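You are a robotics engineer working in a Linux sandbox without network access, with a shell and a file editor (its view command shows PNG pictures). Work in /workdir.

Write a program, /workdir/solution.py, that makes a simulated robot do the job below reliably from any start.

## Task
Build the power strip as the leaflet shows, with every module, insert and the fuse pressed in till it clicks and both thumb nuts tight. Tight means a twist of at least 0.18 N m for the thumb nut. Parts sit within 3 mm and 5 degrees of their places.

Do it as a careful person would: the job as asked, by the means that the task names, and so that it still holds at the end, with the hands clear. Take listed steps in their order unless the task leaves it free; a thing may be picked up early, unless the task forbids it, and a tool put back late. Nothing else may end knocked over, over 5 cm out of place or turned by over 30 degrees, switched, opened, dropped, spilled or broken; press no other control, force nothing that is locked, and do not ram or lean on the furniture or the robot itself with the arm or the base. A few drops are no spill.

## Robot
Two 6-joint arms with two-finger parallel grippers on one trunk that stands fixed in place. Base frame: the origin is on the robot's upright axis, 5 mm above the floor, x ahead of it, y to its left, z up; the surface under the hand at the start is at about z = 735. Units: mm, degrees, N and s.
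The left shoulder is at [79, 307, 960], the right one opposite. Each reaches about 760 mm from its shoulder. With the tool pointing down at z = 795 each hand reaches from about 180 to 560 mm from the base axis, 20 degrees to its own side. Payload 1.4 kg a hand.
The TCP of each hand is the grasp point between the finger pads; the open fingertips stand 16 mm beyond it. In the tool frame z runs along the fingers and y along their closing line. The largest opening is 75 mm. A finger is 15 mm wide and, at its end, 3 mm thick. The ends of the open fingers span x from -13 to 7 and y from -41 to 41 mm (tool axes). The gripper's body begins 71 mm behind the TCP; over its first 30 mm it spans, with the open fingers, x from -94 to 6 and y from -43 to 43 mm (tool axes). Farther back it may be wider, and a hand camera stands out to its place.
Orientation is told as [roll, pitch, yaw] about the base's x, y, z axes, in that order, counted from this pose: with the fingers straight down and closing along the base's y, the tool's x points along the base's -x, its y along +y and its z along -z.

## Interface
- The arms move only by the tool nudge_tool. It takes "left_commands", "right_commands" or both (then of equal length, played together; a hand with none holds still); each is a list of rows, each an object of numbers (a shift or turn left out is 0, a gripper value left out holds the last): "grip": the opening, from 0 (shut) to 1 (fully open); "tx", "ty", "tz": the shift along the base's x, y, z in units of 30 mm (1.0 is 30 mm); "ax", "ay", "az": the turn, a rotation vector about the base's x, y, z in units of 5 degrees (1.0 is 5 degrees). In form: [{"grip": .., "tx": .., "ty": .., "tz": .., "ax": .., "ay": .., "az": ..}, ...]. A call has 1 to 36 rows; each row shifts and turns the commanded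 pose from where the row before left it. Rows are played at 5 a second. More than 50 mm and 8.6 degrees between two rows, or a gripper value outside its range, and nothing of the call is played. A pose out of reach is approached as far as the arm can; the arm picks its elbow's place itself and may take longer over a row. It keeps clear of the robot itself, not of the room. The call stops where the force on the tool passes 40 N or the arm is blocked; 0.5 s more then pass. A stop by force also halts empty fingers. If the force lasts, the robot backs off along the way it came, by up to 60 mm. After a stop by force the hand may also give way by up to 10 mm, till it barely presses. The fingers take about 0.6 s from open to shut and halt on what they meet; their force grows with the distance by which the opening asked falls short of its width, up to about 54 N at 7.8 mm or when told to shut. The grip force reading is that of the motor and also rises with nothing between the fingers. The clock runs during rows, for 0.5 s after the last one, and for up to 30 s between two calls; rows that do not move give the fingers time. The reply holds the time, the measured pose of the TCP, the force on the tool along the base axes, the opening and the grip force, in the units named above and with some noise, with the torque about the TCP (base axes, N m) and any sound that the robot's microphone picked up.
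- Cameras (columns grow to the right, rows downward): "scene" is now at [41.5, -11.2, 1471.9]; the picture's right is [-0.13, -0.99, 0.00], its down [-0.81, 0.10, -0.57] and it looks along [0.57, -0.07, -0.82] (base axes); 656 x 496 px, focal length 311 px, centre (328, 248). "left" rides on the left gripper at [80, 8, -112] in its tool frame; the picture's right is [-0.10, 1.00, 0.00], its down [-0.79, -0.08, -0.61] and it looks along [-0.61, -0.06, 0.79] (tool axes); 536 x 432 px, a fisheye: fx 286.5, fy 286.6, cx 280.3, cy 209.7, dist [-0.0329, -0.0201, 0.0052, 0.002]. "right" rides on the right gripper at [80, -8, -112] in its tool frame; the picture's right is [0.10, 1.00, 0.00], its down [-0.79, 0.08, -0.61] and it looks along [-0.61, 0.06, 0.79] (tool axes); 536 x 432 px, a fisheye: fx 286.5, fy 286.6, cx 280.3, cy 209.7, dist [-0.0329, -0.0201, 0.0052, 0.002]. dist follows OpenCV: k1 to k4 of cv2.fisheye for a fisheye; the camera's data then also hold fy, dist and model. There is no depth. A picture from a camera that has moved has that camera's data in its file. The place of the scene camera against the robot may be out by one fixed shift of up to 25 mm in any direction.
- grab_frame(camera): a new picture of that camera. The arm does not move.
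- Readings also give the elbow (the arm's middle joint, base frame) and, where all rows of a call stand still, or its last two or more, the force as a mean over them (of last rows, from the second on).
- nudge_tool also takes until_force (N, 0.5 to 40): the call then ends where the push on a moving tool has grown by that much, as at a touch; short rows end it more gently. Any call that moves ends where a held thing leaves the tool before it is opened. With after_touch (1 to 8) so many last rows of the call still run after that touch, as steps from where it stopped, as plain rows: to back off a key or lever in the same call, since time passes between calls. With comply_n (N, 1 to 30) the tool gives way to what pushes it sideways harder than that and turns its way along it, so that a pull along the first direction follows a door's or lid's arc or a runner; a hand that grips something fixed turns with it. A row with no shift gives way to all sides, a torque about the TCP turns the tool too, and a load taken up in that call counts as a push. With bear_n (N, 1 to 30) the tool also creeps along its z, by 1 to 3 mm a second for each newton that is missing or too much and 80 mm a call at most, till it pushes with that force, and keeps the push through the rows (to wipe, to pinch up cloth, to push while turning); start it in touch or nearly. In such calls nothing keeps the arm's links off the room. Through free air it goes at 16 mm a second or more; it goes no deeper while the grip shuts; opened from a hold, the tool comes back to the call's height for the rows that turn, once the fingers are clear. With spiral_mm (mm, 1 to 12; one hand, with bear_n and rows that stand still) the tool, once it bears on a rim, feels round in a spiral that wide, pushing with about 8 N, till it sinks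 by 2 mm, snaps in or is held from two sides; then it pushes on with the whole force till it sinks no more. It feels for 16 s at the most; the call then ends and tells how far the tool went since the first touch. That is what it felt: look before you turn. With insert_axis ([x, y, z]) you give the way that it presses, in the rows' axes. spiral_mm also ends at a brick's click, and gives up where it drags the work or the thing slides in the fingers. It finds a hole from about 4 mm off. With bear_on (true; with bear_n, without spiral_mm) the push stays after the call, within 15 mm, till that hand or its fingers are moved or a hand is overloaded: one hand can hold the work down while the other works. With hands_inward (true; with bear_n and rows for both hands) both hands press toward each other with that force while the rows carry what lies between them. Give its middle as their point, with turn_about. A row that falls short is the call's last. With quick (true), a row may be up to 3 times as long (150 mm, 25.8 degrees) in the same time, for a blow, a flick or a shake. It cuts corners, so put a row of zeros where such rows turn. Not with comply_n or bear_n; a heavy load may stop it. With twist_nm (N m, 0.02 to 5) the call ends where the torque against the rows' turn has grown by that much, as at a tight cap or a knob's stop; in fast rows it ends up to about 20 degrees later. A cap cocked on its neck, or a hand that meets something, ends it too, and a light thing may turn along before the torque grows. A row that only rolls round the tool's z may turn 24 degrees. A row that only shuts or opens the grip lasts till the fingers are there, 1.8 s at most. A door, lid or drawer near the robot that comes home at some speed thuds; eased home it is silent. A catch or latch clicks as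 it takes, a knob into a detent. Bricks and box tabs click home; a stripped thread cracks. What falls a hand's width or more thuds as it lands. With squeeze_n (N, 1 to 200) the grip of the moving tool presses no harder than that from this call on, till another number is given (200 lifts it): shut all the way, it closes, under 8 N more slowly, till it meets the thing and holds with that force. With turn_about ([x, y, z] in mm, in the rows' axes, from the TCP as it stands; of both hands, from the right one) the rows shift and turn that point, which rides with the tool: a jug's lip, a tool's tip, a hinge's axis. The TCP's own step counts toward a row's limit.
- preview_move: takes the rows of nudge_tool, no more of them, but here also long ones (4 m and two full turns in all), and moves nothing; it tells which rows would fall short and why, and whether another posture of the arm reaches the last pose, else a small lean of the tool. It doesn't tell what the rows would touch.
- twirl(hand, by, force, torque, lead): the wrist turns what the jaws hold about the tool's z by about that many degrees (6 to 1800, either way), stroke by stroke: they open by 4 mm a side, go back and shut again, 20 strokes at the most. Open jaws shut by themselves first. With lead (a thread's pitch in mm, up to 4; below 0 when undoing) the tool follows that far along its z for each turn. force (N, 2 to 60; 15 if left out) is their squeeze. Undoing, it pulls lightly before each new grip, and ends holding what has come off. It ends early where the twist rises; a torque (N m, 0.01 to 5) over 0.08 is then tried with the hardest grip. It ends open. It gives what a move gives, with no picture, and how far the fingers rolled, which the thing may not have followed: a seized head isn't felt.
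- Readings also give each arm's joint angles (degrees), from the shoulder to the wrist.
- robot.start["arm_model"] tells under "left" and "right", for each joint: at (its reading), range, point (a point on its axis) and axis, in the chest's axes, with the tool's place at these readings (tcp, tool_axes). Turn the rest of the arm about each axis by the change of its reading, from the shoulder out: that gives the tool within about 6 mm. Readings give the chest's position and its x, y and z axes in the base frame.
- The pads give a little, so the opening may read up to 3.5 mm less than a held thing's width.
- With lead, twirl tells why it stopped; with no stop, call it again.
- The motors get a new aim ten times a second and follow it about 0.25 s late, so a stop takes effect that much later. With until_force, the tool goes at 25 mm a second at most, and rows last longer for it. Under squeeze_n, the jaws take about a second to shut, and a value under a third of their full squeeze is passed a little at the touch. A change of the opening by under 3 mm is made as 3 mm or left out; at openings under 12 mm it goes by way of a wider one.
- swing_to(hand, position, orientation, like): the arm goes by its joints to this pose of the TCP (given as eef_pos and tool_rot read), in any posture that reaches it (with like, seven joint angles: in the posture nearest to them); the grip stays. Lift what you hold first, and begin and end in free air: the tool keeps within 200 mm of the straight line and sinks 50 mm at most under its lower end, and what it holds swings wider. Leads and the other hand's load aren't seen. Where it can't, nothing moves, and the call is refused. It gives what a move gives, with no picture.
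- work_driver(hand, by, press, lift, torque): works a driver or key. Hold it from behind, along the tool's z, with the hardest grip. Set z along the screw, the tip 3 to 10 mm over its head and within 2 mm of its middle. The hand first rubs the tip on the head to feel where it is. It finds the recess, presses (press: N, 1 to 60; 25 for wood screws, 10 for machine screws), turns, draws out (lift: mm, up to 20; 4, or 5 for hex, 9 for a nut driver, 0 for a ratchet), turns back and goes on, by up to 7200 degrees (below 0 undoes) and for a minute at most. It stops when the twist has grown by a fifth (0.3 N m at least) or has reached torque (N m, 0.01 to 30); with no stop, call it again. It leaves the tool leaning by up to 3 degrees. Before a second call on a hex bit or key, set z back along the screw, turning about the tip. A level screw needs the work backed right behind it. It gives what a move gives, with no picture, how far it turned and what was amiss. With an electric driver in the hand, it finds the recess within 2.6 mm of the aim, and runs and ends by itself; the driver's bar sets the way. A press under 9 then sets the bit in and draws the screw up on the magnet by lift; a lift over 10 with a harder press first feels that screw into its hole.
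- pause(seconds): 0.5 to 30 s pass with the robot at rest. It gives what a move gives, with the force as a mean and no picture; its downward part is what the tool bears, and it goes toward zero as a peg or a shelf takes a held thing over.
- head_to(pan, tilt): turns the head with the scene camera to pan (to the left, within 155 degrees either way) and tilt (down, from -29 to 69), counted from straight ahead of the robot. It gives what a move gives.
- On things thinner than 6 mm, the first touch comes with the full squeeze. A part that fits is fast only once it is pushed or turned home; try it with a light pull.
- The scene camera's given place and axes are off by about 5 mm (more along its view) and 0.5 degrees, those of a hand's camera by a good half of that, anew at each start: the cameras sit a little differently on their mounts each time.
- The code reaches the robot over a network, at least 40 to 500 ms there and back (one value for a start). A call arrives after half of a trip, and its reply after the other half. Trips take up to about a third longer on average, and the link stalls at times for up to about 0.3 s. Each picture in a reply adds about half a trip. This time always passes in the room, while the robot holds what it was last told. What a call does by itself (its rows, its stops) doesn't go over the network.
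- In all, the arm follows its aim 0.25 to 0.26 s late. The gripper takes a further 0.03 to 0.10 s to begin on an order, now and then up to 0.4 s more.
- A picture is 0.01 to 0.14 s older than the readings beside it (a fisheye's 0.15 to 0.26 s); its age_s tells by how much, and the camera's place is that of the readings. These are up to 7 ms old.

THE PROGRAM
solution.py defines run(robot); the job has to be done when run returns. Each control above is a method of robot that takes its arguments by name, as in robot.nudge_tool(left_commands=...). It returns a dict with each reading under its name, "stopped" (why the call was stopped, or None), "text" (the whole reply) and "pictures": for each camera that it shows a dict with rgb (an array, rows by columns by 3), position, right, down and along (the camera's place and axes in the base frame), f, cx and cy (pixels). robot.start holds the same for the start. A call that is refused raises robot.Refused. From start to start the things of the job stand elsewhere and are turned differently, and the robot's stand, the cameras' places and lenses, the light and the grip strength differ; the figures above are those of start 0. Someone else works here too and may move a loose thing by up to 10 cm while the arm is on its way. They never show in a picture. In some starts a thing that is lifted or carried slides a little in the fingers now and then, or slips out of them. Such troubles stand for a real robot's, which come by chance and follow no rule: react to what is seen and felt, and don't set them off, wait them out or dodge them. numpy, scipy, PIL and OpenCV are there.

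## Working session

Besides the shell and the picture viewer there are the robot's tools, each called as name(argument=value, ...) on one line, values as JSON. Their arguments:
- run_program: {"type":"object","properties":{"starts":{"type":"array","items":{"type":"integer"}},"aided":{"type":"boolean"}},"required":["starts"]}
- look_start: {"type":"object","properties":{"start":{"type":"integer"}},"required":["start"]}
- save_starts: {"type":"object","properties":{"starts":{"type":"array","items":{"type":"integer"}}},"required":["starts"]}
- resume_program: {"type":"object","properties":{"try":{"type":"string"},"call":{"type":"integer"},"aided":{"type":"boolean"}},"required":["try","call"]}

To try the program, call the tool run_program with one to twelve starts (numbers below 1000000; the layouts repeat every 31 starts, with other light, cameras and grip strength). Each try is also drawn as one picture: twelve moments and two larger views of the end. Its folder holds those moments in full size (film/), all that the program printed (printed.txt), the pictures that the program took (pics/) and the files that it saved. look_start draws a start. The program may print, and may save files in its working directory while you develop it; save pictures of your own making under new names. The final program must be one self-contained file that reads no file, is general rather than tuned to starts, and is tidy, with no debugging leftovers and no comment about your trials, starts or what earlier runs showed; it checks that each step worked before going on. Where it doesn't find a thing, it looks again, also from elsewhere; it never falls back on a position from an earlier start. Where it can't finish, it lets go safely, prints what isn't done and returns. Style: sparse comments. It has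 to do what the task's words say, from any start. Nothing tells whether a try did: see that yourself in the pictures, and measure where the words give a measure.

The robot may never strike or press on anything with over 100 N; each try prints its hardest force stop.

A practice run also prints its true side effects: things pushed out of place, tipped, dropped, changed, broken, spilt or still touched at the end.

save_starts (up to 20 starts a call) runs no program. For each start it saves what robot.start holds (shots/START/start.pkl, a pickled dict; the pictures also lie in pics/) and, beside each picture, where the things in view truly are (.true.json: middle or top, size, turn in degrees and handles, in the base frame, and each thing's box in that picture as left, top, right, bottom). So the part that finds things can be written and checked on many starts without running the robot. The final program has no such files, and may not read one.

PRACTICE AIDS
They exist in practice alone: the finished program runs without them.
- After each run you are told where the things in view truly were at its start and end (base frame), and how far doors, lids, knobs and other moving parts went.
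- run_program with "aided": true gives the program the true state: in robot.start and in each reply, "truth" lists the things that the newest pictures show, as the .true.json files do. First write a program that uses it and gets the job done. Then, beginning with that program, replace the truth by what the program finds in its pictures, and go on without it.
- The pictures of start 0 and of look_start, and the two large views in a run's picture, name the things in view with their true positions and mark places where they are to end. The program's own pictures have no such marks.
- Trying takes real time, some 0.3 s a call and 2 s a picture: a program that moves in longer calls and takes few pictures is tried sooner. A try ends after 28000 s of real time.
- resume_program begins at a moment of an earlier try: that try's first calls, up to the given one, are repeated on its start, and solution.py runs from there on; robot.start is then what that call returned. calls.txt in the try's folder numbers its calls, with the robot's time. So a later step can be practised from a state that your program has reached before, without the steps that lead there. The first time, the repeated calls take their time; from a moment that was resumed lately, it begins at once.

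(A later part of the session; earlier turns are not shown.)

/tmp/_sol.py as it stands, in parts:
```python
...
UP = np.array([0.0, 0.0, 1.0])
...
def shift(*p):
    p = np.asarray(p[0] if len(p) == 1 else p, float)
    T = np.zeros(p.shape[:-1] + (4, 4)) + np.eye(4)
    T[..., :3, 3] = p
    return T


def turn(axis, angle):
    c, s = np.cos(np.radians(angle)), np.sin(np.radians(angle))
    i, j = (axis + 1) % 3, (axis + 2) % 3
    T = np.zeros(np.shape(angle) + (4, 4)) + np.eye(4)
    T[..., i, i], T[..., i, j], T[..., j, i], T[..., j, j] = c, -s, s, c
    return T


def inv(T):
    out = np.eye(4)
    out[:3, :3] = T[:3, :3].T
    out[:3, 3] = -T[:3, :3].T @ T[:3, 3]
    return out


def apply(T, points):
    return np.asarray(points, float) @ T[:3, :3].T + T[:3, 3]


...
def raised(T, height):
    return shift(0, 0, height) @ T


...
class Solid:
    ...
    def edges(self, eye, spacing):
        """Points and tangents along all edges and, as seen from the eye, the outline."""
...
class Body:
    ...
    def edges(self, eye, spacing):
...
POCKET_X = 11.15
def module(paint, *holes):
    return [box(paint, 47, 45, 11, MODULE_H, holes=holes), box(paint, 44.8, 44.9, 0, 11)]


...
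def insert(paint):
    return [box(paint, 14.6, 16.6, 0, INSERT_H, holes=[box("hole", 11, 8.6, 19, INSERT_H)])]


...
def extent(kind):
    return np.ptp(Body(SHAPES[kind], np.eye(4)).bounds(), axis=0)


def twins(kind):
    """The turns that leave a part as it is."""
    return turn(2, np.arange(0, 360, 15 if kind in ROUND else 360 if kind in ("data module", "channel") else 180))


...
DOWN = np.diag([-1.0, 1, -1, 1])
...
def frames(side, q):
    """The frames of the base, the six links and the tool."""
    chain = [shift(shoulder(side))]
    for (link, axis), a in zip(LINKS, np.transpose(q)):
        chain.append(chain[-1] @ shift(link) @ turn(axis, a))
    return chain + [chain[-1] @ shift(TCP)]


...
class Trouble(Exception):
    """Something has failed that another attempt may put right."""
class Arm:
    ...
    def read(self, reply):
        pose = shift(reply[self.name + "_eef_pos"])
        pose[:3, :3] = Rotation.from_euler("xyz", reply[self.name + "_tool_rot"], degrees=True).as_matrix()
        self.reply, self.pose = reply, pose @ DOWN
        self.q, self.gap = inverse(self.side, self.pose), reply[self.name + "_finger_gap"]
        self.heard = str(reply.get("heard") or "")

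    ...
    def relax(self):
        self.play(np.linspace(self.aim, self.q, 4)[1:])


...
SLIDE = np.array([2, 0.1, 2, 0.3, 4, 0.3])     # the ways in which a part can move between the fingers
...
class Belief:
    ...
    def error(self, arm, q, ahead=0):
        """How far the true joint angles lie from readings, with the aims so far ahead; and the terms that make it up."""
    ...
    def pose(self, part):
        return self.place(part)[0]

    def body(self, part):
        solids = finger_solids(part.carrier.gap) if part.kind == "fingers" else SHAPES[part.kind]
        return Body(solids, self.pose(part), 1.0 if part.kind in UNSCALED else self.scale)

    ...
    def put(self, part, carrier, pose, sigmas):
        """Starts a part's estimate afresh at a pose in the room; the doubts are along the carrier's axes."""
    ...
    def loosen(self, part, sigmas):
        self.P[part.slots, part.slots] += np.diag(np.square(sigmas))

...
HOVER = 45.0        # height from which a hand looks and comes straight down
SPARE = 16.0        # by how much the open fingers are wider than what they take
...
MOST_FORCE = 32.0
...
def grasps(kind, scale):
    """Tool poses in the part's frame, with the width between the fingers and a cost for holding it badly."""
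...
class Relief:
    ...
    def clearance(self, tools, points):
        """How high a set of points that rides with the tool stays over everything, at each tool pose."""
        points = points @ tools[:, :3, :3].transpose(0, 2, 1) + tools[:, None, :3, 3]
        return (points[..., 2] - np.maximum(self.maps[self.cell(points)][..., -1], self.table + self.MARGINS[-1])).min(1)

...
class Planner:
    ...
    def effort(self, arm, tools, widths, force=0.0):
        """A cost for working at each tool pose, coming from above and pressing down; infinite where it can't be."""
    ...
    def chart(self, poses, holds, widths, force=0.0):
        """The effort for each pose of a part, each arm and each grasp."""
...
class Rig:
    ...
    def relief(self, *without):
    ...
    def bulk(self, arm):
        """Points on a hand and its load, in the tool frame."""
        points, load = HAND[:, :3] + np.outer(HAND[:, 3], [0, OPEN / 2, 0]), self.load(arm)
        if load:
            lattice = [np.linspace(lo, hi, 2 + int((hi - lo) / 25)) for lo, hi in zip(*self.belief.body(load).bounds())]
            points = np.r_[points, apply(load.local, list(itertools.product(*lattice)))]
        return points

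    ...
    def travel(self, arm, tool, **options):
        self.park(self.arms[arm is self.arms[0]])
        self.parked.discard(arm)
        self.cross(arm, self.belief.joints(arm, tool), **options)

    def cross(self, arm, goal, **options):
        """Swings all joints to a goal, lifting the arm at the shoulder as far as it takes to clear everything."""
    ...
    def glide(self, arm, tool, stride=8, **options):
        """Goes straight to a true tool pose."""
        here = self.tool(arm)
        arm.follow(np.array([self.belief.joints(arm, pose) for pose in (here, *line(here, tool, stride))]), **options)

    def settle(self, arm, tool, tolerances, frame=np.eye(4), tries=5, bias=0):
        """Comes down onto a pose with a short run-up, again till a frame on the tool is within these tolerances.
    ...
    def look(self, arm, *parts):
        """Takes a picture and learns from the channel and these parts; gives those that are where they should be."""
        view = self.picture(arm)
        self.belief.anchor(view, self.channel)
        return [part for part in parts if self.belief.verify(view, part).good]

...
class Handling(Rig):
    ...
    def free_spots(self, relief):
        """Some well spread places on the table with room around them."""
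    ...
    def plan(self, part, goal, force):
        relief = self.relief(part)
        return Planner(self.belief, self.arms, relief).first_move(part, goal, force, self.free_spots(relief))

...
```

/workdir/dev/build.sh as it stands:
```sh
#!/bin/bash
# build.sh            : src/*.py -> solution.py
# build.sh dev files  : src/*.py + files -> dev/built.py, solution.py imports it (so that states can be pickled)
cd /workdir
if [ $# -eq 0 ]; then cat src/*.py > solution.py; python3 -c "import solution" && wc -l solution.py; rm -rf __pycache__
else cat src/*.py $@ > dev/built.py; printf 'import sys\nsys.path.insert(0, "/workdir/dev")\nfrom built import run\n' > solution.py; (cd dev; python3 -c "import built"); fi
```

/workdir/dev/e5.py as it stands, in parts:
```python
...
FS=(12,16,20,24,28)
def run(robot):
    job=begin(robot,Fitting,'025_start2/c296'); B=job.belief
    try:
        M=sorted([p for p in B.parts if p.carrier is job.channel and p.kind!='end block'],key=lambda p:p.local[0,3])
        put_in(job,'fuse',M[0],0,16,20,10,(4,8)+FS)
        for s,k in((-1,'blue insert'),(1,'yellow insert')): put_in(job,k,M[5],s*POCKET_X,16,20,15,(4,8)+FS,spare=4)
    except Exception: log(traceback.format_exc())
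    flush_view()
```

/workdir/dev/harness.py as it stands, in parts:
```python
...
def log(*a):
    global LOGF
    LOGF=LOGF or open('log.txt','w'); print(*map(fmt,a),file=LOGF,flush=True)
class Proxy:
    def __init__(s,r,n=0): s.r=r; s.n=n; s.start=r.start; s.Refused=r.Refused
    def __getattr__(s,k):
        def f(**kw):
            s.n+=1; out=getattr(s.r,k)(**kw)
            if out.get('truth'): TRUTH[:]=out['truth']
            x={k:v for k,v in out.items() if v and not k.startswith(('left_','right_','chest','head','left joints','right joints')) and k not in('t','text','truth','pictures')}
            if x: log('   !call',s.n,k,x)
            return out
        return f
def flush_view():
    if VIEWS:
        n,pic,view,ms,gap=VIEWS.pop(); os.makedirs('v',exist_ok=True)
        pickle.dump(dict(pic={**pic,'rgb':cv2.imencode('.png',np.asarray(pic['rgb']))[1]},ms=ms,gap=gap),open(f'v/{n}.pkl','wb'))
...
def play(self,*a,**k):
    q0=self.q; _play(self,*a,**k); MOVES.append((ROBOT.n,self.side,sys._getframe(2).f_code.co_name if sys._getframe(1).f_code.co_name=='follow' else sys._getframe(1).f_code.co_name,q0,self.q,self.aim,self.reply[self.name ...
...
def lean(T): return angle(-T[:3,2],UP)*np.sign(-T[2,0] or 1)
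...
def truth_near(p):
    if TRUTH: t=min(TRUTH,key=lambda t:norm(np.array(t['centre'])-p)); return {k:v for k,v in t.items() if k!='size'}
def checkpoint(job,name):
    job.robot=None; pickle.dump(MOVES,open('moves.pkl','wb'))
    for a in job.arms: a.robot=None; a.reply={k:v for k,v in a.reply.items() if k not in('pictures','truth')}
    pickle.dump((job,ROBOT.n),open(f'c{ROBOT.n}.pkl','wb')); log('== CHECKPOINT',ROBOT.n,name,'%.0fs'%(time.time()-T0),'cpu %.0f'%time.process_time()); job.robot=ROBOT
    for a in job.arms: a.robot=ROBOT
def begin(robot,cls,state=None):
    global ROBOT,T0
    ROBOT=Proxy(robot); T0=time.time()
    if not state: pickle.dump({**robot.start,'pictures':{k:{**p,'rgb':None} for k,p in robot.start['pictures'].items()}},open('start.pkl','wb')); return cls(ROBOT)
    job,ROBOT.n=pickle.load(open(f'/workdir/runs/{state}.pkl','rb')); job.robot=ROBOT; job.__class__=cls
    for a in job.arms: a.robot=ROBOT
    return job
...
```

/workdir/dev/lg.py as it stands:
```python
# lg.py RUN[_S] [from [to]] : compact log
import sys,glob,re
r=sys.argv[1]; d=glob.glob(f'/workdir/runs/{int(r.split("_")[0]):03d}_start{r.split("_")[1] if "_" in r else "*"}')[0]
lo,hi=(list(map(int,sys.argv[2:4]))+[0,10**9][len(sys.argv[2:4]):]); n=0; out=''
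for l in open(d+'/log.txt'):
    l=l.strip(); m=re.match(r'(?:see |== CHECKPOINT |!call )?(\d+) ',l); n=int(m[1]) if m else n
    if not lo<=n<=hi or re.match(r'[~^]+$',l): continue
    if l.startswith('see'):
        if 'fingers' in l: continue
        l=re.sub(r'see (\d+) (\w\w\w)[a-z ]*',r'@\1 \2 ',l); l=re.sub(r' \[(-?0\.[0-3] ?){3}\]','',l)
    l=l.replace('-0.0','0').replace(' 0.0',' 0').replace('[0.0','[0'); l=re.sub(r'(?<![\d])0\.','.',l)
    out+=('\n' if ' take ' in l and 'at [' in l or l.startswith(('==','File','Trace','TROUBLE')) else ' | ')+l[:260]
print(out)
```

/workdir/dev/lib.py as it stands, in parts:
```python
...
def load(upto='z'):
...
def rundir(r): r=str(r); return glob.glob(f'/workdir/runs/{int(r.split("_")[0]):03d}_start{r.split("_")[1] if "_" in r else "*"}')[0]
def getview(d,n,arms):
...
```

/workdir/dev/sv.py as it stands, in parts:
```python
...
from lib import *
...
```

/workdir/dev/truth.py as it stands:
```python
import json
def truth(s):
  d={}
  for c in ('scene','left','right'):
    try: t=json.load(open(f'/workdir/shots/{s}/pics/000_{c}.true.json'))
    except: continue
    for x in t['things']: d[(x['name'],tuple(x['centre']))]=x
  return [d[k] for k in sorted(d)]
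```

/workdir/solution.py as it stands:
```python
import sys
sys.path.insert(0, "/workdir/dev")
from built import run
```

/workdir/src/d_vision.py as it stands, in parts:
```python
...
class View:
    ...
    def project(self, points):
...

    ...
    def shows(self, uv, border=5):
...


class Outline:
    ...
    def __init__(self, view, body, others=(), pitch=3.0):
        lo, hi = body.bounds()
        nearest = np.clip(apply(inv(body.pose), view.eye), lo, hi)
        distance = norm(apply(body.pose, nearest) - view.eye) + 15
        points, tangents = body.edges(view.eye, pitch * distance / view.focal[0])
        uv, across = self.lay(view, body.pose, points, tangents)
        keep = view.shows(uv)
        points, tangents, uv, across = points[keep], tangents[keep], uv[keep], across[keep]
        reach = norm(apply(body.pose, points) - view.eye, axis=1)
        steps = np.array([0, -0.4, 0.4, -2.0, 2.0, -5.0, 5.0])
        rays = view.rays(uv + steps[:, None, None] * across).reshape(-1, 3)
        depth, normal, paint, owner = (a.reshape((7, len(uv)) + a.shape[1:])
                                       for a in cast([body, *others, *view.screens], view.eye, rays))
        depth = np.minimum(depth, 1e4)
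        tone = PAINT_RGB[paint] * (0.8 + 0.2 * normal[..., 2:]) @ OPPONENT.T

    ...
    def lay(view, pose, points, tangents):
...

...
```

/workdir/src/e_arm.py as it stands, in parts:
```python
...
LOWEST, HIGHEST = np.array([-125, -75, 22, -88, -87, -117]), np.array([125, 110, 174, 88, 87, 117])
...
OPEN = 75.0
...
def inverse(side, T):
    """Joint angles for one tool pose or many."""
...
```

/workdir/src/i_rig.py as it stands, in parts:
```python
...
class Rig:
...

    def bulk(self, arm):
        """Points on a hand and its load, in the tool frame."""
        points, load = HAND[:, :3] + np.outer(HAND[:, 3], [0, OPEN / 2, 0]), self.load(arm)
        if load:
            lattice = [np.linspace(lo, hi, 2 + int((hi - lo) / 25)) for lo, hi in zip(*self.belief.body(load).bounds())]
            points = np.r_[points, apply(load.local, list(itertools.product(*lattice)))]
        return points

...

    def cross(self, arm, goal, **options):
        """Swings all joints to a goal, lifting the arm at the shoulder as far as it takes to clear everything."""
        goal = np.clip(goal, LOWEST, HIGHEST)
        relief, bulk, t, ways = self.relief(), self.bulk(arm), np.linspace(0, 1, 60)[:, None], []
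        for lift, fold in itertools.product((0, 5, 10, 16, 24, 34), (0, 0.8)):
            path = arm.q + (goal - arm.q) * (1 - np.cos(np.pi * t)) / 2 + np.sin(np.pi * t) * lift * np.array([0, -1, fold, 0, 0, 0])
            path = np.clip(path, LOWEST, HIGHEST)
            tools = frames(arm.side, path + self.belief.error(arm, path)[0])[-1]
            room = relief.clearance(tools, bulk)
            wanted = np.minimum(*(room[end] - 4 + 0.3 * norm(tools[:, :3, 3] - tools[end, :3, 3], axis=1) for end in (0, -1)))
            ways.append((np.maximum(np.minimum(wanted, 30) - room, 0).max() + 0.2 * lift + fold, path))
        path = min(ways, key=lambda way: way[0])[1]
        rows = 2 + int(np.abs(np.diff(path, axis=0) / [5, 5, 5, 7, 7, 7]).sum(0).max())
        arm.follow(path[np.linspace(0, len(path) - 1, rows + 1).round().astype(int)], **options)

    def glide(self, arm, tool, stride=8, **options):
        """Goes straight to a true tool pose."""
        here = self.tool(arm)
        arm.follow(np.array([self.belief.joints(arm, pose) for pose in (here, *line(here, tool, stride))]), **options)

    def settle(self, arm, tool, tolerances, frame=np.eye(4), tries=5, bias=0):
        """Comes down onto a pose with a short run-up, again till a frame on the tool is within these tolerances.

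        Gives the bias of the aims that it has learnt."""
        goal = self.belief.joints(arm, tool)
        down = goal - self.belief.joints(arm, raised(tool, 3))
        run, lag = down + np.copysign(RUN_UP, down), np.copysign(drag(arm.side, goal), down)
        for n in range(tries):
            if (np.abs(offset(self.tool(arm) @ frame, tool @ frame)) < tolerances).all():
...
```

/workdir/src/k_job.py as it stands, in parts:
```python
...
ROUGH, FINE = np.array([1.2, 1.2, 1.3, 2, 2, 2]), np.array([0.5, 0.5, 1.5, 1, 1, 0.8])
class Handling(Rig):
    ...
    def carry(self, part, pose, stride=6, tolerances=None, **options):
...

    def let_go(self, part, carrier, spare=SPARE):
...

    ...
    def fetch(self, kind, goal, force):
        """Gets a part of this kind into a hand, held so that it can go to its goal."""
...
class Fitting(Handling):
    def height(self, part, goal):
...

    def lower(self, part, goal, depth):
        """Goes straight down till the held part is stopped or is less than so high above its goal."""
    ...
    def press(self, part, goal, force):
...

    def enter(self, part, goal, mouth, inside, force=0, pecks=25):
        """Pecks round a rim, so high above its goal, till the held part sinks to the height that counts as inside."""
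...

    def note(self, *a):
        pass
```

View /tmp/a.png

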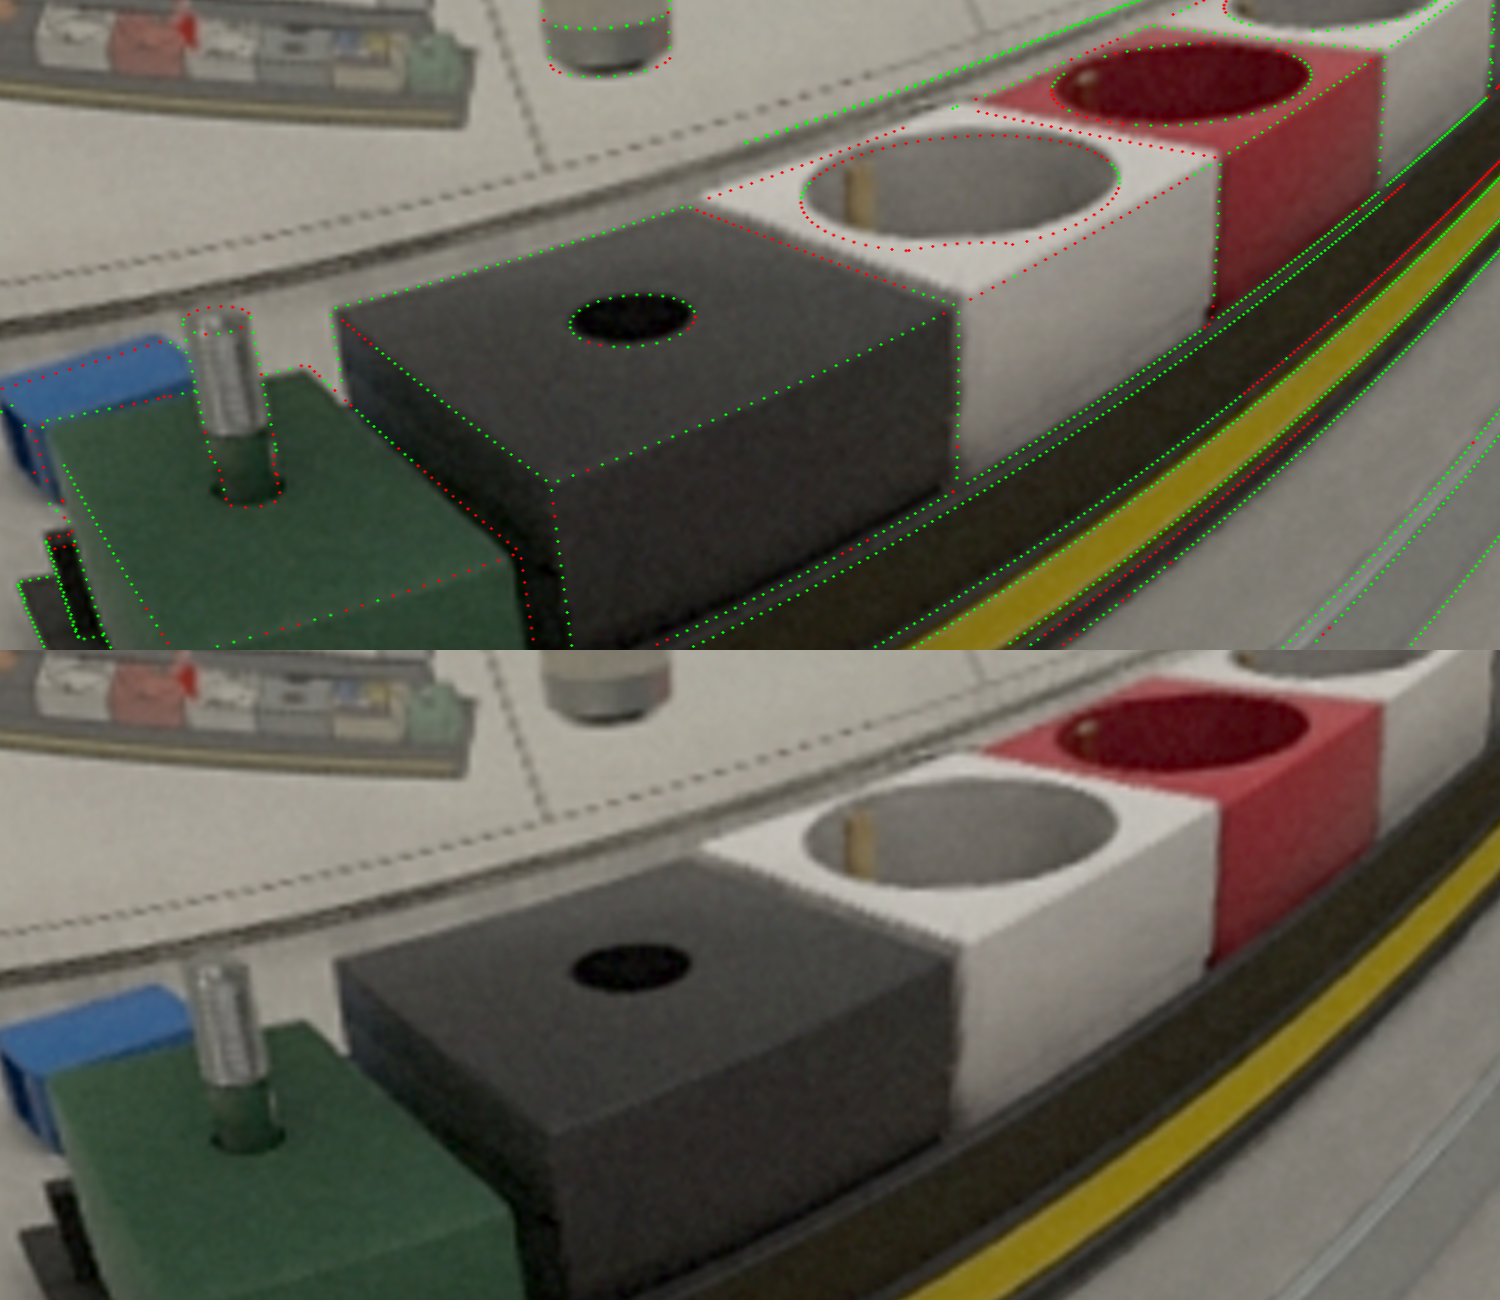

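```bash
cd /workdir && export OMP_NUM_THREADS=1 && cat dev/pl1.py && cat >> dev/lib.py <<'E'
def state(name):
    import _sol,types
    m=types.ModuleType('built'); m.__dict__.update(_sol.__dict__); sys.modules['built']=m
    r,c=name.split('/'); return pickle.load(open(f'{rundir(r)}/c{c}.pkl','rb'))[0]
E
cat > /tmp/f.py <<'E'
import sys; sys.path.insert(0,'/workdir/dev')
from lib import *
job=state('26/367'); B=job.belief
D=[p for p in B.parts if p.kind=='data module'][0]
for s,k in((-1,'blue insert'),(1,'yellow insert')):
    p=[p for p in B.parts if p.kind==k][0]; goal=B.pose(D)@shift(np.array([s*POCKET_X,0,16])*B.scale)
    rel=job.relief(p); P=Planner(B,job.arms,rel); h,w,f=grasps(k,B.scale)
    a=P.chart(B.pose(p)[None],h,w); b=P.chart(goal@twins(k),h,w,28)
    print(k,B.pose(p),np.isfinite(a).sum((0,2)),a.min(),np.isfinite(b).sum((0,2)),b.min(),job.free_spots(rel))
    m=job.plan(p,goal,28); print(m and (m.cost,m.final))
E
python3 /tmp/f.py
```

```text
import sys; sys.path.insert(0,'/workdir/dev')
from lib import *
from truth import truth
KIND={'module channel':'channel','strip cover':'cover','charger module':'charger','thumb nut':'nut','fuse carrier':'fuse'}
HOME=[('fuse module',-2.5*BAY,FLOOR,1),('white module',-1.5*BAY,FLOOR,1),('red module',-.5*BAY,FLOOR,1),('white module',.5*BAY,FLOOR,1),('charger',1.5*BAY,FLOOR,1),('data module',2.5*BAY,FLOOR,1),
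('end block',-STUD_X,FLOOR,0),('end block',STUD_X,FLOOR,0),('fuse',-2.5*BAY,FLOOR+16+7,.3),('blue insert',2.5*BAY-POCKET_X,FLOOR+16+7,.3),('yellow insert',2.5*BAY+POCKET_X,FLOOR+16+7,.3),('cover',0,WALL_TOP,0),('nut',-STUD_X,41,0),('nut',STUD_X,41,0)]
for s in map(int,sys.argv[1:]):
    st=pickle.load(open(f'/workdir/shots/{s}/start.pkl','rb'))
    class R: start=st
    arms=[Arm(R,h) for h in('left','right')]; B=Belief(st,arms); Tr=truth(s); v=View(st['pictures']['scene'])
    c=[t for t in Tr if t['name']=='module channel'][0]; B.x[0]=c['foot_top_z'][0]; B.x[1]=S=c['size'][0]/368; rng=np.random.default_rng(s); n=0;m=0
    for t in Tr:
        k=KIND.get(t['name'],t['name'])
        if k=='mains module': k=['white module','red module','white module'][n%3]; n+=1
        if k=='data insert': k=['blue insert','yellow insert'][m%2]; m+=1
        if k not in SHAPES: continue
        T=shift(*t['centre'][:2],B.table)@turn(2,t['yaw'])@(rests(k,S)[int(t['tilt']>45)] if k!='channel' else np.eye(4))
        p=Part(k,None); B.put(p,None,T,[1]*6)
        if k=='channel': ch=p
    C=B.pose(ch); cy=C[1,3]; leaf=[np.array([(C[0,3]+180+z*.33+dx,cy+y,B.table+z+20) for dx in(0,100) for y in(-195,195)]) for z in range(0,280,20)]
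    done=[]; out=[]; t0=time.time()
    for k,x,z,F in HOME:
        goal=C@shift(x*S,0,z*S); best=None
        for p in B.parts:
            if p.kind!=k or p in done: continue
            rel=Relief(B.table,leaf+[apply(B.pose(o),sol.corners*S) for o in B.parts if o is not p for sol in SHAPES[o.kind]])
            G=np.array([(x,y) for x in range(230,620,10) for y in range(-450,450,10)],float); room=rel.room[rel.cell(G)]; spots=[]
            for _ in range(12):
                sc=np.minimum(room,60)*3+np.minimum(np.min([norm(G-q,axis=1) for q in spots],0),150) if spots else np.minimum(room,60)*3-.2*norm(G-[350,0],axis=1)
                spots.append(G[(sc-.1*norm(G-[380,0],axis=1)).argmax()])
            mv=Planner(B,arms,rel).first_move(p,goal,F*28,spots)
            if best is None or (mv and (best[0] is None or mv.cost<best[0].cost)): best=mv,p
        if best is None: out.append('-'); continue
        mv,p=best; r=min(norm(B.pose(p)[:2,3]-shoulder(sd)[:2]) for sd in(-1,1))
        out.append(f'{k[:3]}:{mv.cost:.0f}{"" if mv.final else "*"}' if mv else f'{k}:NONE(r={r:.0f})'); done.append(p); B.put(p,ch,goal,[1]*6)
    print(s,' '.join(out),f'{time.time()-t0:.0f}s',flush=True)
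blue insert [[ -0.    -0.98  -0.19 522.49]
 [  0.    -0.19   0.98  90.25]
 [ -1.     0.     0.   739.71]
 [  0.     0.     0.     1.  ]] [21  2] 0.55314773 [0 0] inf [array([250.,  30.]), array([ 240., -120.]), array([380., 190.]), array([230., 180.]), array([530., 200.]), array([ 250., -300.]), array([300., 320.]), array([ 400., -330.]), array([450., 330.]), array([ 550., -350.]), array([620., 320.]), array([220., 440.])]
None
yellow insert [[  0.36  -0.    -0.93 616.32]
 [ -0.93  -0.    -0.36 242.93]
 [ -0.     1.    -0.   740.75]
 [  0.     0.     0.     1.  ]] [30  0] 0.3536656 [0 0] inf [array([250.,  30.]), array([ 240., -120.]), array([380., 190.]), array([230., 180.]), array([530., 200.]), array([ 250., -300.]), array([300., 320.]), array([ 400., -330.]), array([450., 330.]), array([ 550., -350.]), array([620., 320.]), array([220., 440.])]
None
```

```bash
cd /workdir && export OMP_NUM_THREADS=1
python3 - <<'E'
s=open('src/k_job.py').read()
s=s.replace('''    def note(self''','''    def poke(self, part, goal):
        """Sets shut fingertips on a part that stands in its hole, as if they held it."""
        belief = self.belief
        top = shift(0, 0, extent(part.kind)[2] * belief.scale)
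        holds = np.array([top @ turn(2, yaw) @ turn(1, tilt) @ DOWN @ shift(-1 - 6 * np.sign(tilt), 0, -16)
                          for yaw in range(0, 360, 15) for tilt in (0, -20, 20, -30, 30, -40, -50)])
        planner = Planner(belief, self.arms, self.relief(part))
        costs = np.array([planner.effort(arm, goal @ holds, -SPARE, MOST_FORCE) for arm in self.arms])
        if costs.min() == np.inf:
            raise Trouble(f"no hand can press the {part.kind}")
        arm, hold = self.arms[costs.min(1).argmin()], holds[costs.min(0).argmin()]
        self.travel(arm, raised(belief.pose(part), HOVER) @ hold, gap=30, rest=2)
        if part not in self.look(arm, part):
            raise Trouble(f"the {part.kind} doesn't stand in its hole")
        tool = raised(goal, self.height(part, goal)) @ hold
        self.glide(arm, raised(tool, 4), gap=0)
        self.settle(arm, raised(tool, 4), ROUGH, shift(0, 0, 16))
        belief.put(part, arm, self.tool(arm) @ inv(hold), SLIDE)

    def note(self''')
open('src/k_job.py','w').write(s)
s=open('dev/e5.py').read()
i=s.index('def run(')
s=s[:i]+'''def small(job,kind,host,x):
    B=job.belief; seat=lambda:B.pose(host)@shift(np.array([x,0,16])*B.scale); mouth=20*B.scale
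    part,twin=job.fetch(kind,raised(seat(),9),8); arm=part.carrier; goal=lambda:seat()@twin; refs=[host,part]
    job.travel(arm,raised(goal(),mouth+30)@inv(part.local),rest=2); job.look(arm,*refs)
    job.carry(part,raised(goal(),mouth+8),6,rest=2); job.look(arm,*refs); checkpoint(job,'over')
    job.enter(part,goal(),mouth,mouth-5,5)
    job.lower(part,goal(),13)
    arm.relax(); state(job,'relaxed',part,goal())
    job.let_go(part,None,6); B.loosen(part,[0,0,4,0,0,0]); job.look(arm,*refs); state(job,'released',part,goal()); t=truth_near(B.pose(part)[:3,3]+15*UP); log(t['centre'],t['yaw'],t['tilt'],t['foot_top_z'])
    checkpoint(job,'stands')
    job.poke(part,goal()); arm=part.carrier; log('lean',lean(job.tool(arm))); job.lower(part,goal(),-5)
    for F in (4,8)+FS:
        if arm.heard: break
        job.press(part,goal(),F)
    arm.relax(); state(job,'relaxed',part,goal())
    job.let_go(part,None,0); arm.play(gap=40,rest=4); job.look(arm,*refs); state(job,'released',part,goal()); t=truth_near(B.pose(part)[:3,3]+15*UP); log(t['centre'],t['yaw'],t['tilt'],t['foot_top_z'])
    checkpoint(job,kind)
def run(robot):
    job=begin(robot,Fitting,'026_start2/c367'); B=job.belief
    try:
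        M=[p for p in B.parts if p.kind=='data module'][0]
        for s,k in((-1,'blue insert'),(1,'yellow insert')): small(job,k,M,s*POCKET_X)
    except Exception: log(traceback.format_exc())
    flush_view()
'''
open('dev/e5.py','w').write(s)
E
dev/build.sh dev/harness.py dev/e5.py; python3 - <<'E'
import sys; sys.path.insert(0,'/workdir/dev')
from lib import *
for t in(-30,30):
    T=turn(1,t)@DOWN; print(t,apply(T,[(7,0,16),(-5,0,16),(80,0,-112)]))
E
```

```text
-30 [[   1.94    0.    -17.36]
 [  12.33    0.    -11.36]
 [-125.28    0.     56.99]]
30 [[-14.06   0.   -10.36]
 [ -3.67   0.   -16.36]
 [-13.28   0.   136.99]]
```

```bash
cd /workdir && sed -i 's/shift(-1 - 6 \* np.sign(tilt), 0, -16)/shift(6 * np.sign(tilt) - 1, 0, -16)/' src/k_job.py && dev/build.sh dev/harness.py dev/e5.py
```

```text
(no output)
```

resume_program(try="026_start2", call=367, aided=true)

```text
start 2: the program ran to its end; ended at 739 s after 20 calls; force stops 0; side effects: none; picture: runs/027_start2/film.png
truly, at the start (base frame, mm): module channel middle [435.0, -65.0, 763.0], turned -92.0 degrees; end block middle [237.0, -70.0, 750.0], turned -121.0 degrees; end block middle [520.0, -215.0, 750.0], turned 8.0 degrees; strip cover middle [334.0, -71.0, 745.0], turned -92.0 degrees; fuse module middle [379.0, -460.0, 753.0], turned 89.0 degrees; mains module middle [416.0, 206.0, 753.0], turned 113.0 degrees; mains module middle [381.0, -365.0, 753.0], turned -127.0 degrees; mains module middle [574.0, -387.0, 753.0], turned -44.0 degrees; charger module middle [498.0, 366.0, 753.0], turned 141.0 degrees; data module middle [389.0, 335.0, 753.0], turned -58.0 degrees; data insert middle [520.0, 107.0, 741.0], turned -79.0 degrees; data insert middle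 [601.0, 238.0, 741.0], turned 22.0 degrees; fuse carrier middle [239.0, -279.0, 742.0], turned 123.0 degrees; thumb nut middle [513.0, -74.0, 741.0], turned 145.0 degrees; thumb nut middle [250.0, -221.0, 741.0], turned -104.0 degrees; fuse block middle [287.0, -398.0, 744.0], turned -93.0 degrees
truly, at the end (base frame, mm): module channel middle [387.0, -63.0, 763.0], turned -75.0 degrees; end block middle [431.0, -232.0, 756.0], turned 105.0 degrees; end block middle [343.0, 106.0, 756.0], turned 105.0 degrees; strip cover middle [299.0, -78.0, 745.0], turned -81.0 degrees; fuse module middle [354.0, 62.0, 759.0], turned -75.0 degrees; mains module middle [367.0, 12.0, 760.0], turned 105.0 degrees; mains module middle [380.0, -38.0, 759.0], turned -75.0 degrees; mains module middle [393.0, -88.0, 759.0], turned 104.0 degrees; charger module middle [407.0, -139.0, 760.0], turned 104.0 degrees; data module middle [419.0, -189.0, 760.0], turned -75.0 degrees; data insert middle [212.0, 69.0, 742.0], turned 32.0 degrees; data insert middle [601.0, 238.0, 741.0], turned 22.0 degrees; fuse carrier middle [354.0, 62.0, 775.0], turned 176.0 degrees; thumb nut middle [513.0, -74.0, 741.0], turned 145.0 degrees; thumb nut middle [250.0, -221.0, 741.0], turned -104.0 degrees; fuse block middle [287.0, -398.0, 744.0], turned -93.0 degrees
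```

```bash
cd /workdir && python3 dev/lg.py 27
```

```text
367 take blue insert left at [522.5 90.2 739.7] w 17.9 lean 54.0 -> -36.0 [250.0 30.0 731.8] stage 16.6 | @369 cha .67 1077 | @369 blu .89 105 [.3 .2 3.3] | 371 settle (0) [-.2 1.0 .2 .1 -.3 .2] | @374 cha .60 985 BAD | @374 cha .60 985 BAD | @374 cha .59 961 BAD | @374 blu .75 46 [0 .9 0] | 374 take (7) gap 17.3 inhand [-.8 -.1 -.4 -.1 .4 -.1] | @376 cha 06 67 BAD | @376 cha 06 67 BAD | @376 cha .10 122 BAD | @376 blu .73 43 | 382 settle (5) [.6 8.0 16.5 3.0 -.5 -.8] | @387 cha 06 78 BAD | @387 cha 07 84 BAD | @387 cha .11 145 BAD | @387 blu .16 14 BAD | @387 blu .14 12 BAD | @387 blu .28 22 BAD
Traceback (most recent call last):
File "/workdir/dev/built.py", line 1575, in run | for s,k in((-1,'blue insert'),(1,'yellow insert')): small(job,k,M,s*POCKET_X)
File "/workdir/dev/built.py", line 1556, in small | part,twin=job.fetch(kind,raised(seat(),9),8); arm=part.carrier; goal=lambda:seat()@twin; refs=[host,part]
File "/workdir/dev/built.py", line 1386, in fetch | self.put_down(part, move.target)
File "/workdir/dev/built.py", line 1374, in put_down | raise Trouble(f"the {part.kind} didn't stay where it was put") | built.Trouble: the blue insert didn't stay where it was put | 
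```

```bash
cd /workdir && export OMP_NUM_THREADS=1 && tail -21 runs/027_start2/calls.txt | cut -c1-200; python3 dev/sv.py 27 369f 374f 376f 387f; ls runs/027_start2 runs/027_start2/film
```

```text
367 676.5 s grab_frame
368 681.2 s nudge_tool
369 681.3 s grab_frame
370 684.4 s nudge_tool
371 685.7 s nudge_tool
372 687.3 s nudge_tool
373 689.3 s nudge_tool
374 689.4 s grab_frame
375 714.4 s nudge_tool
376 714.5 s grab_frame
377 722.8 s nudge_tool
378 724.4 s nudge_tool
379 726.0 s nudge_tool
380 727.6 s nudge_tool
381 729.3 s nudge_tool
382 730.9 s nudge_tool
383 734.2 s nudge_tool
384 735.4 s nudge_tool
385 736.8 s nudge_tool
386 739.1 s nudge_tool
387 739.2 s grab_frame
runs/027_start2:
calls.txt
film
film.png
log.txt
pics
printed.txt
solution.py
v

runs/027_start2/film:
00_551s.png
01_581s.png
02_581s.png
03_612s.png
04_612s.png
05_645s.png
06_645s.png
07_681s.png
08_681s.png
09_723s.png
10_723s.png
11_739s.png
```

View /tmp/a.png

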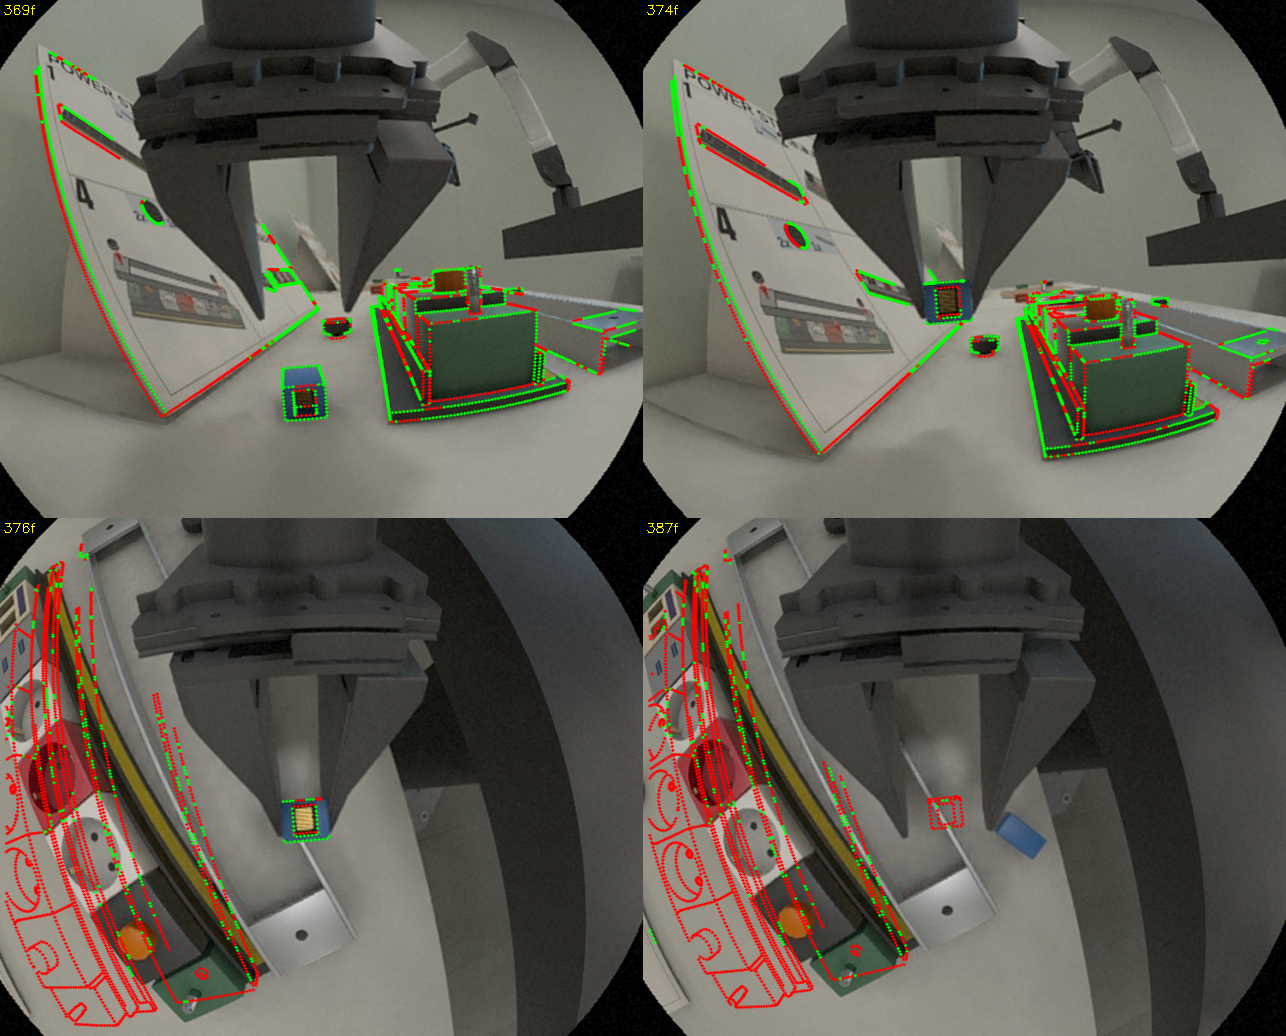

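View /workdir/runs/027_start2/film.png

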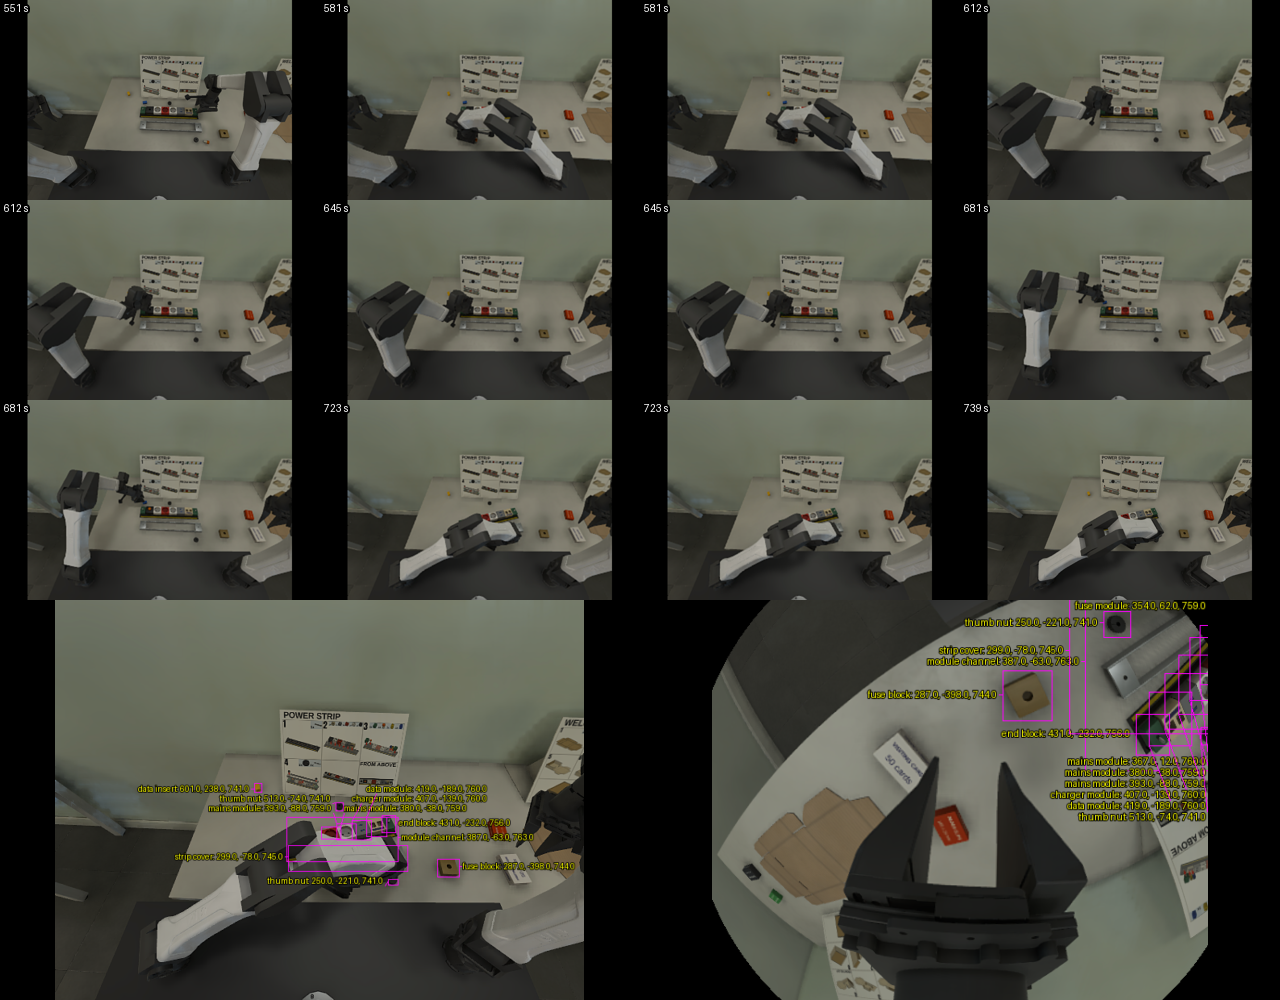

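```bash
cd /workdir && export OMP_NUM_THREADS=1 && cat > /tmp/f.py <<'E'
import sys; sys.path.insert(0,'/workdir/dev')
from lib import *
job=state('26/367'); B=job.belief; arm=job.arms[0]
getview(rundir(27),376,job.arms); goal=arm.q
getview(rundir(27),374,job.arms); print(arm.q,goal)
class R:
    def nudge_tool(s,**k):
        r=k['left_commands']; print(len(r)); print(np.array([[x.get(c,0) for c in('tx','ty','tz','ax','ay','az')] for x in r])[::3]); raise SystemExit
f=arm.follow
def follow(path,**k):
    T=frames(arm.side,path+B.error(arm,path)[0])[-1]
    print(np.c_[path,T[:,:3,3],job.relief().clearance(T,job.bulk(arm))].round()[::2]); f(path,**k)
arm.follow=follow; arm.robot=R()
job.cross(arm,goal)
E
python3 /tmp/f.py
```

```text
[-10.42  46.56  90.15  19.58  47.12  55.22] [-68.54  60.77  68.44  83.61 -22.76  30.58]
[[ -10.   47.   90.   20.   47.   55.  518.  118.  808.    1.]
 [ -14.   45.   89.   23.   43.   54.  509.  100.  816.    4.]
 [ -23.   45.   86.   33.   32.   50.  467.   61.  804.  -14.]
 [ -36.   48.   81.   47.   17.   45.  397.   29.  790.  -28.]
 [ -49.   51.   76.   62.    0.   39.  325.   18.  790.    1.]
 [ -61.   55.   71.   75.  -13.   34.  276.   19.  803.   16.]
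 [ -68.   59.   69.   82.  -22.   31.  251.   20.  810. -104.]]
20
[[-0.09 -0.24  0.17  0.28  0.04  0.03]
 [-0.91 -0.51 -0.58  1.36  0.87 -0.28]
 [-0.55 -0.19 -0.06  0.92  0.2  -0.27]
 [-0.65 -0.09  0.06  1.24 -0.02 -0.49]
 [-0.49  0.    0.14  1.11 -0.23 -0.57]
 [-0.27 -0.01  0.15  0.72 -0.27 -0.49]
 [-0.24 -0.    0.08  0.75 -0.29 -0.57]]
```

```bash
cd /workdir && export OMP_NUM_THREADS=1 && python3 - <<'E'
s=open('src/i_rig.py').read()
i,j=s.index('    def cross('),s.index('    def glide(')
s=s[:i]+'''    def cross(self, arm, goal, **options):
        """Takes the joints to a goal in three legs: up, across and down, as high as it takes to clear everything."""
        relief, bulk = self.relief(), self.bulk(arm, max(arm.gap, options.get("gap", 0)))

        def stations(q):
            rises = [q + inverse(arm.side, raised(frames(arm.side, q)[-1], height)) - q for height in (0, 30, 60, 100, 150)]
            lifts = [q + lift * np.array([0, -1, fold, 0, 0, 0]) for lift in (8, 16, 26, 40) for fold in (0, 0.6)]
            return np.clip(rises + lifts, LOWEST, HIGHEST)

        def rows(a, b):
            return np.abs((b - a) / [5, 5, 5, 7, 7, 7]).max()

        def danger(a, b, wanted):
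            path = np.linspace(a, b, 2 + int(2 * rows(a, b)))
            tools = frames(arm.side, path + self.belief.error(arm, path)[0])[-1]
            lack = np.clip(wanted - relief.clearance(tools, bulk), 0, wanted + 25) / 10
            return (lack ** 3).mean() * rows(a, b)

        start, goal = arm.q, np.clip(goal, LOWEST, HIGHEST)
        ups, downs = ([(rows(end, q) + danger(end, q, 0), q) for q in stations(end)] for end in (start, goal))
        best = np.inf, None
        for cost, a, b in sorted(((up + down + rows(a, b), a, b) for up, a in ups for down, b in downs), key=lambda way: way[0]):
            if cost < best[0]:
                best = min(best, (cost + danger(a, b, 20), (start, a, b, goal)), key=lambda way: way[0])
        path = [np.linspace(a, b, 2 + int(rows(a, b)))[1:] for a, b in zip(best[1], best[1][1:])]
        arm.follow(np.concatenate([[start], path[0], path[0][-1:], path[1], path[1][-1:], path[2]]), **options)

'''+s[j:]
s=s.replace("q + inverse(arm.side, raised(frames(arm.side, q)[-1], height)) - q for","inverse(arm.side, raised(frames(arm.side, q)[-1], height)) for")
s=s.replace('''    def bulk(self, arm):''','''    def bulk(self, arm, gap=OPEN):''').replace("[0, OPEN / 2, 0]), self.load","[0, gap / 2, 0]), self.load")
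open('src/i_rig.py','w').write(s)
s=open('src/d_vision.py').read()
s=s.replace('''        points, tangents = body.edges(view.eye, pitch * distance / view.focal[0])
        uv, across = self.lay(view, body.pose, points, tangents)
        keep = view.shows(uv)
''','''        spacing = pitch * distance / view.focal[0]
        points, tangents = body.edges(view.eye, spacing)
        uv, across = self.lay(view, body.pose, points, tangents)
        apart = norm(view.project(apply(body.pose, points + spacing * tangents)) - uv, axis=1) / pitch
        keep = view.shows(uv) & (np.diff(np.cumsum(np.minimum(1.3 * apart, 1)) // 1, prepend=0) > 0)
''')
open('src/d_vision.py','w').write(s)
E
sed -n '/def follow/,/def sink/p' src/e_arm.py; sed -i 's/\.round()\[::2\]); f(path,\*\*k)/.round()[::2])/; s/^job.cross(arm,goal)/t=time.time(); job.cross(arm,goal); print(time.time()-t)/; s/job.bulk(arm)/job.bulk(arm,arm.gap)/' /tmp/f.py; python3 /tmp/f.py
```

```text
    def follow(self, path, **options):
        """Goes along joint angles, of which the first are the present ones, with each aim ahead by its joint's drag."""
        self.play(path[1:] + drag(self.side, path[1:]) * np.tanh(25 * len(path) * np.diff(path, axis=0)), **options)

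    def sink(self, depth):
[-10.42  46.56  90.15  19.58  47.12  55.22] [-68.54  60.77  68.44  83.61 -22.76  30.58]
[[-10.  47.  90.  20.  47.  55. 518. 118. 808.  31.]
 [-10.  39.  90.  20.  47.  55. 534. 115. 876.  90.]
 [-15.  40.  88.  25.  41.  53. 515.  89. 862.  84.]
 [-25.  42.  83.  37.  30.  49. 470.  47. 840.  20.]
 [-35.  44.  78.  48.  18.  45. 418.  19. 829.  18.]
 [-44.  47.  73.  59.   6.  41. 367.   3. 829.  44.]
 [-54.  49.  68.  71.  -5.  37. 320.  -5. 842.  57.]
 [-64.  51.  63.  82. -17.  33. 279. -11. 865.  81.]
 [-69.  52.  61.  88. -23.  31. 261. -14. 881. 116.]
 [-69.  61.  68.  84. -23.  31. 247.  22. 806.  44.]]
0.10745358467102051
```

```bash
cd /workdir && export OMP_NUM_THREADS=1 && python3 - <<'E'
s=open('src/i_rig.py').read()
s=s.replace('''        path = [np.linspace(a, b, 2 + int(rows(a, b)))[1:] for a, b in zip(best[1], best[1][1:])]
        arm.follow(np.concatenate([[start], path[0], path[0][-1:], path[1], path[1][-1:], path[2]]), **options)
''','''        legs = [np.linspace(a, b, 1 + int(rows(a, b) + 0.99))[:-1] for a, b in zip(best[1], best[1][1:])]
        arm.follow(np.concatenate([[start], np.concatenate(legs)[1:], [goal]]), **options)
''')
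open('src/i_rig.py','w').write(s)
s=open('dev/harness.py').read()
s=s.replace("""            s.n+=1; out=getattr(s.r,k)(**kw)
""","""            s.n+=1; c=time.process_time()-s.c; out=getattr(s.r,k)(**kw); s.c=time.process_time()
            rows=len(kw.get('left_commands',kw.get('right_commands',[]))); dt=out.get('t',s.t)-s.t; s.cs+=c
            if 't' in out:
                if s.t and dt-s.cs>rows/5+3.5: log('   !call',s.n,'slow',dt,'rows',rows,'cpu',s.cs)
                s.t=out['t']; s.cs=0
""").replace("s.Refused=r.Refused","s.Refused=r.Refused; s.c=s.t=s.cs=0")
s=s.replace("def flush_view():\n    if VIEWS:","def flush_view():\n    if VIEWS:\n        pickle.dump(MOVES,open('moves.pkl','wb'))")
open('dev/harness.py','w').write(s)
E
dev/build.sh dev/harness.py dev/e5.py
```

```text
(no output)
```

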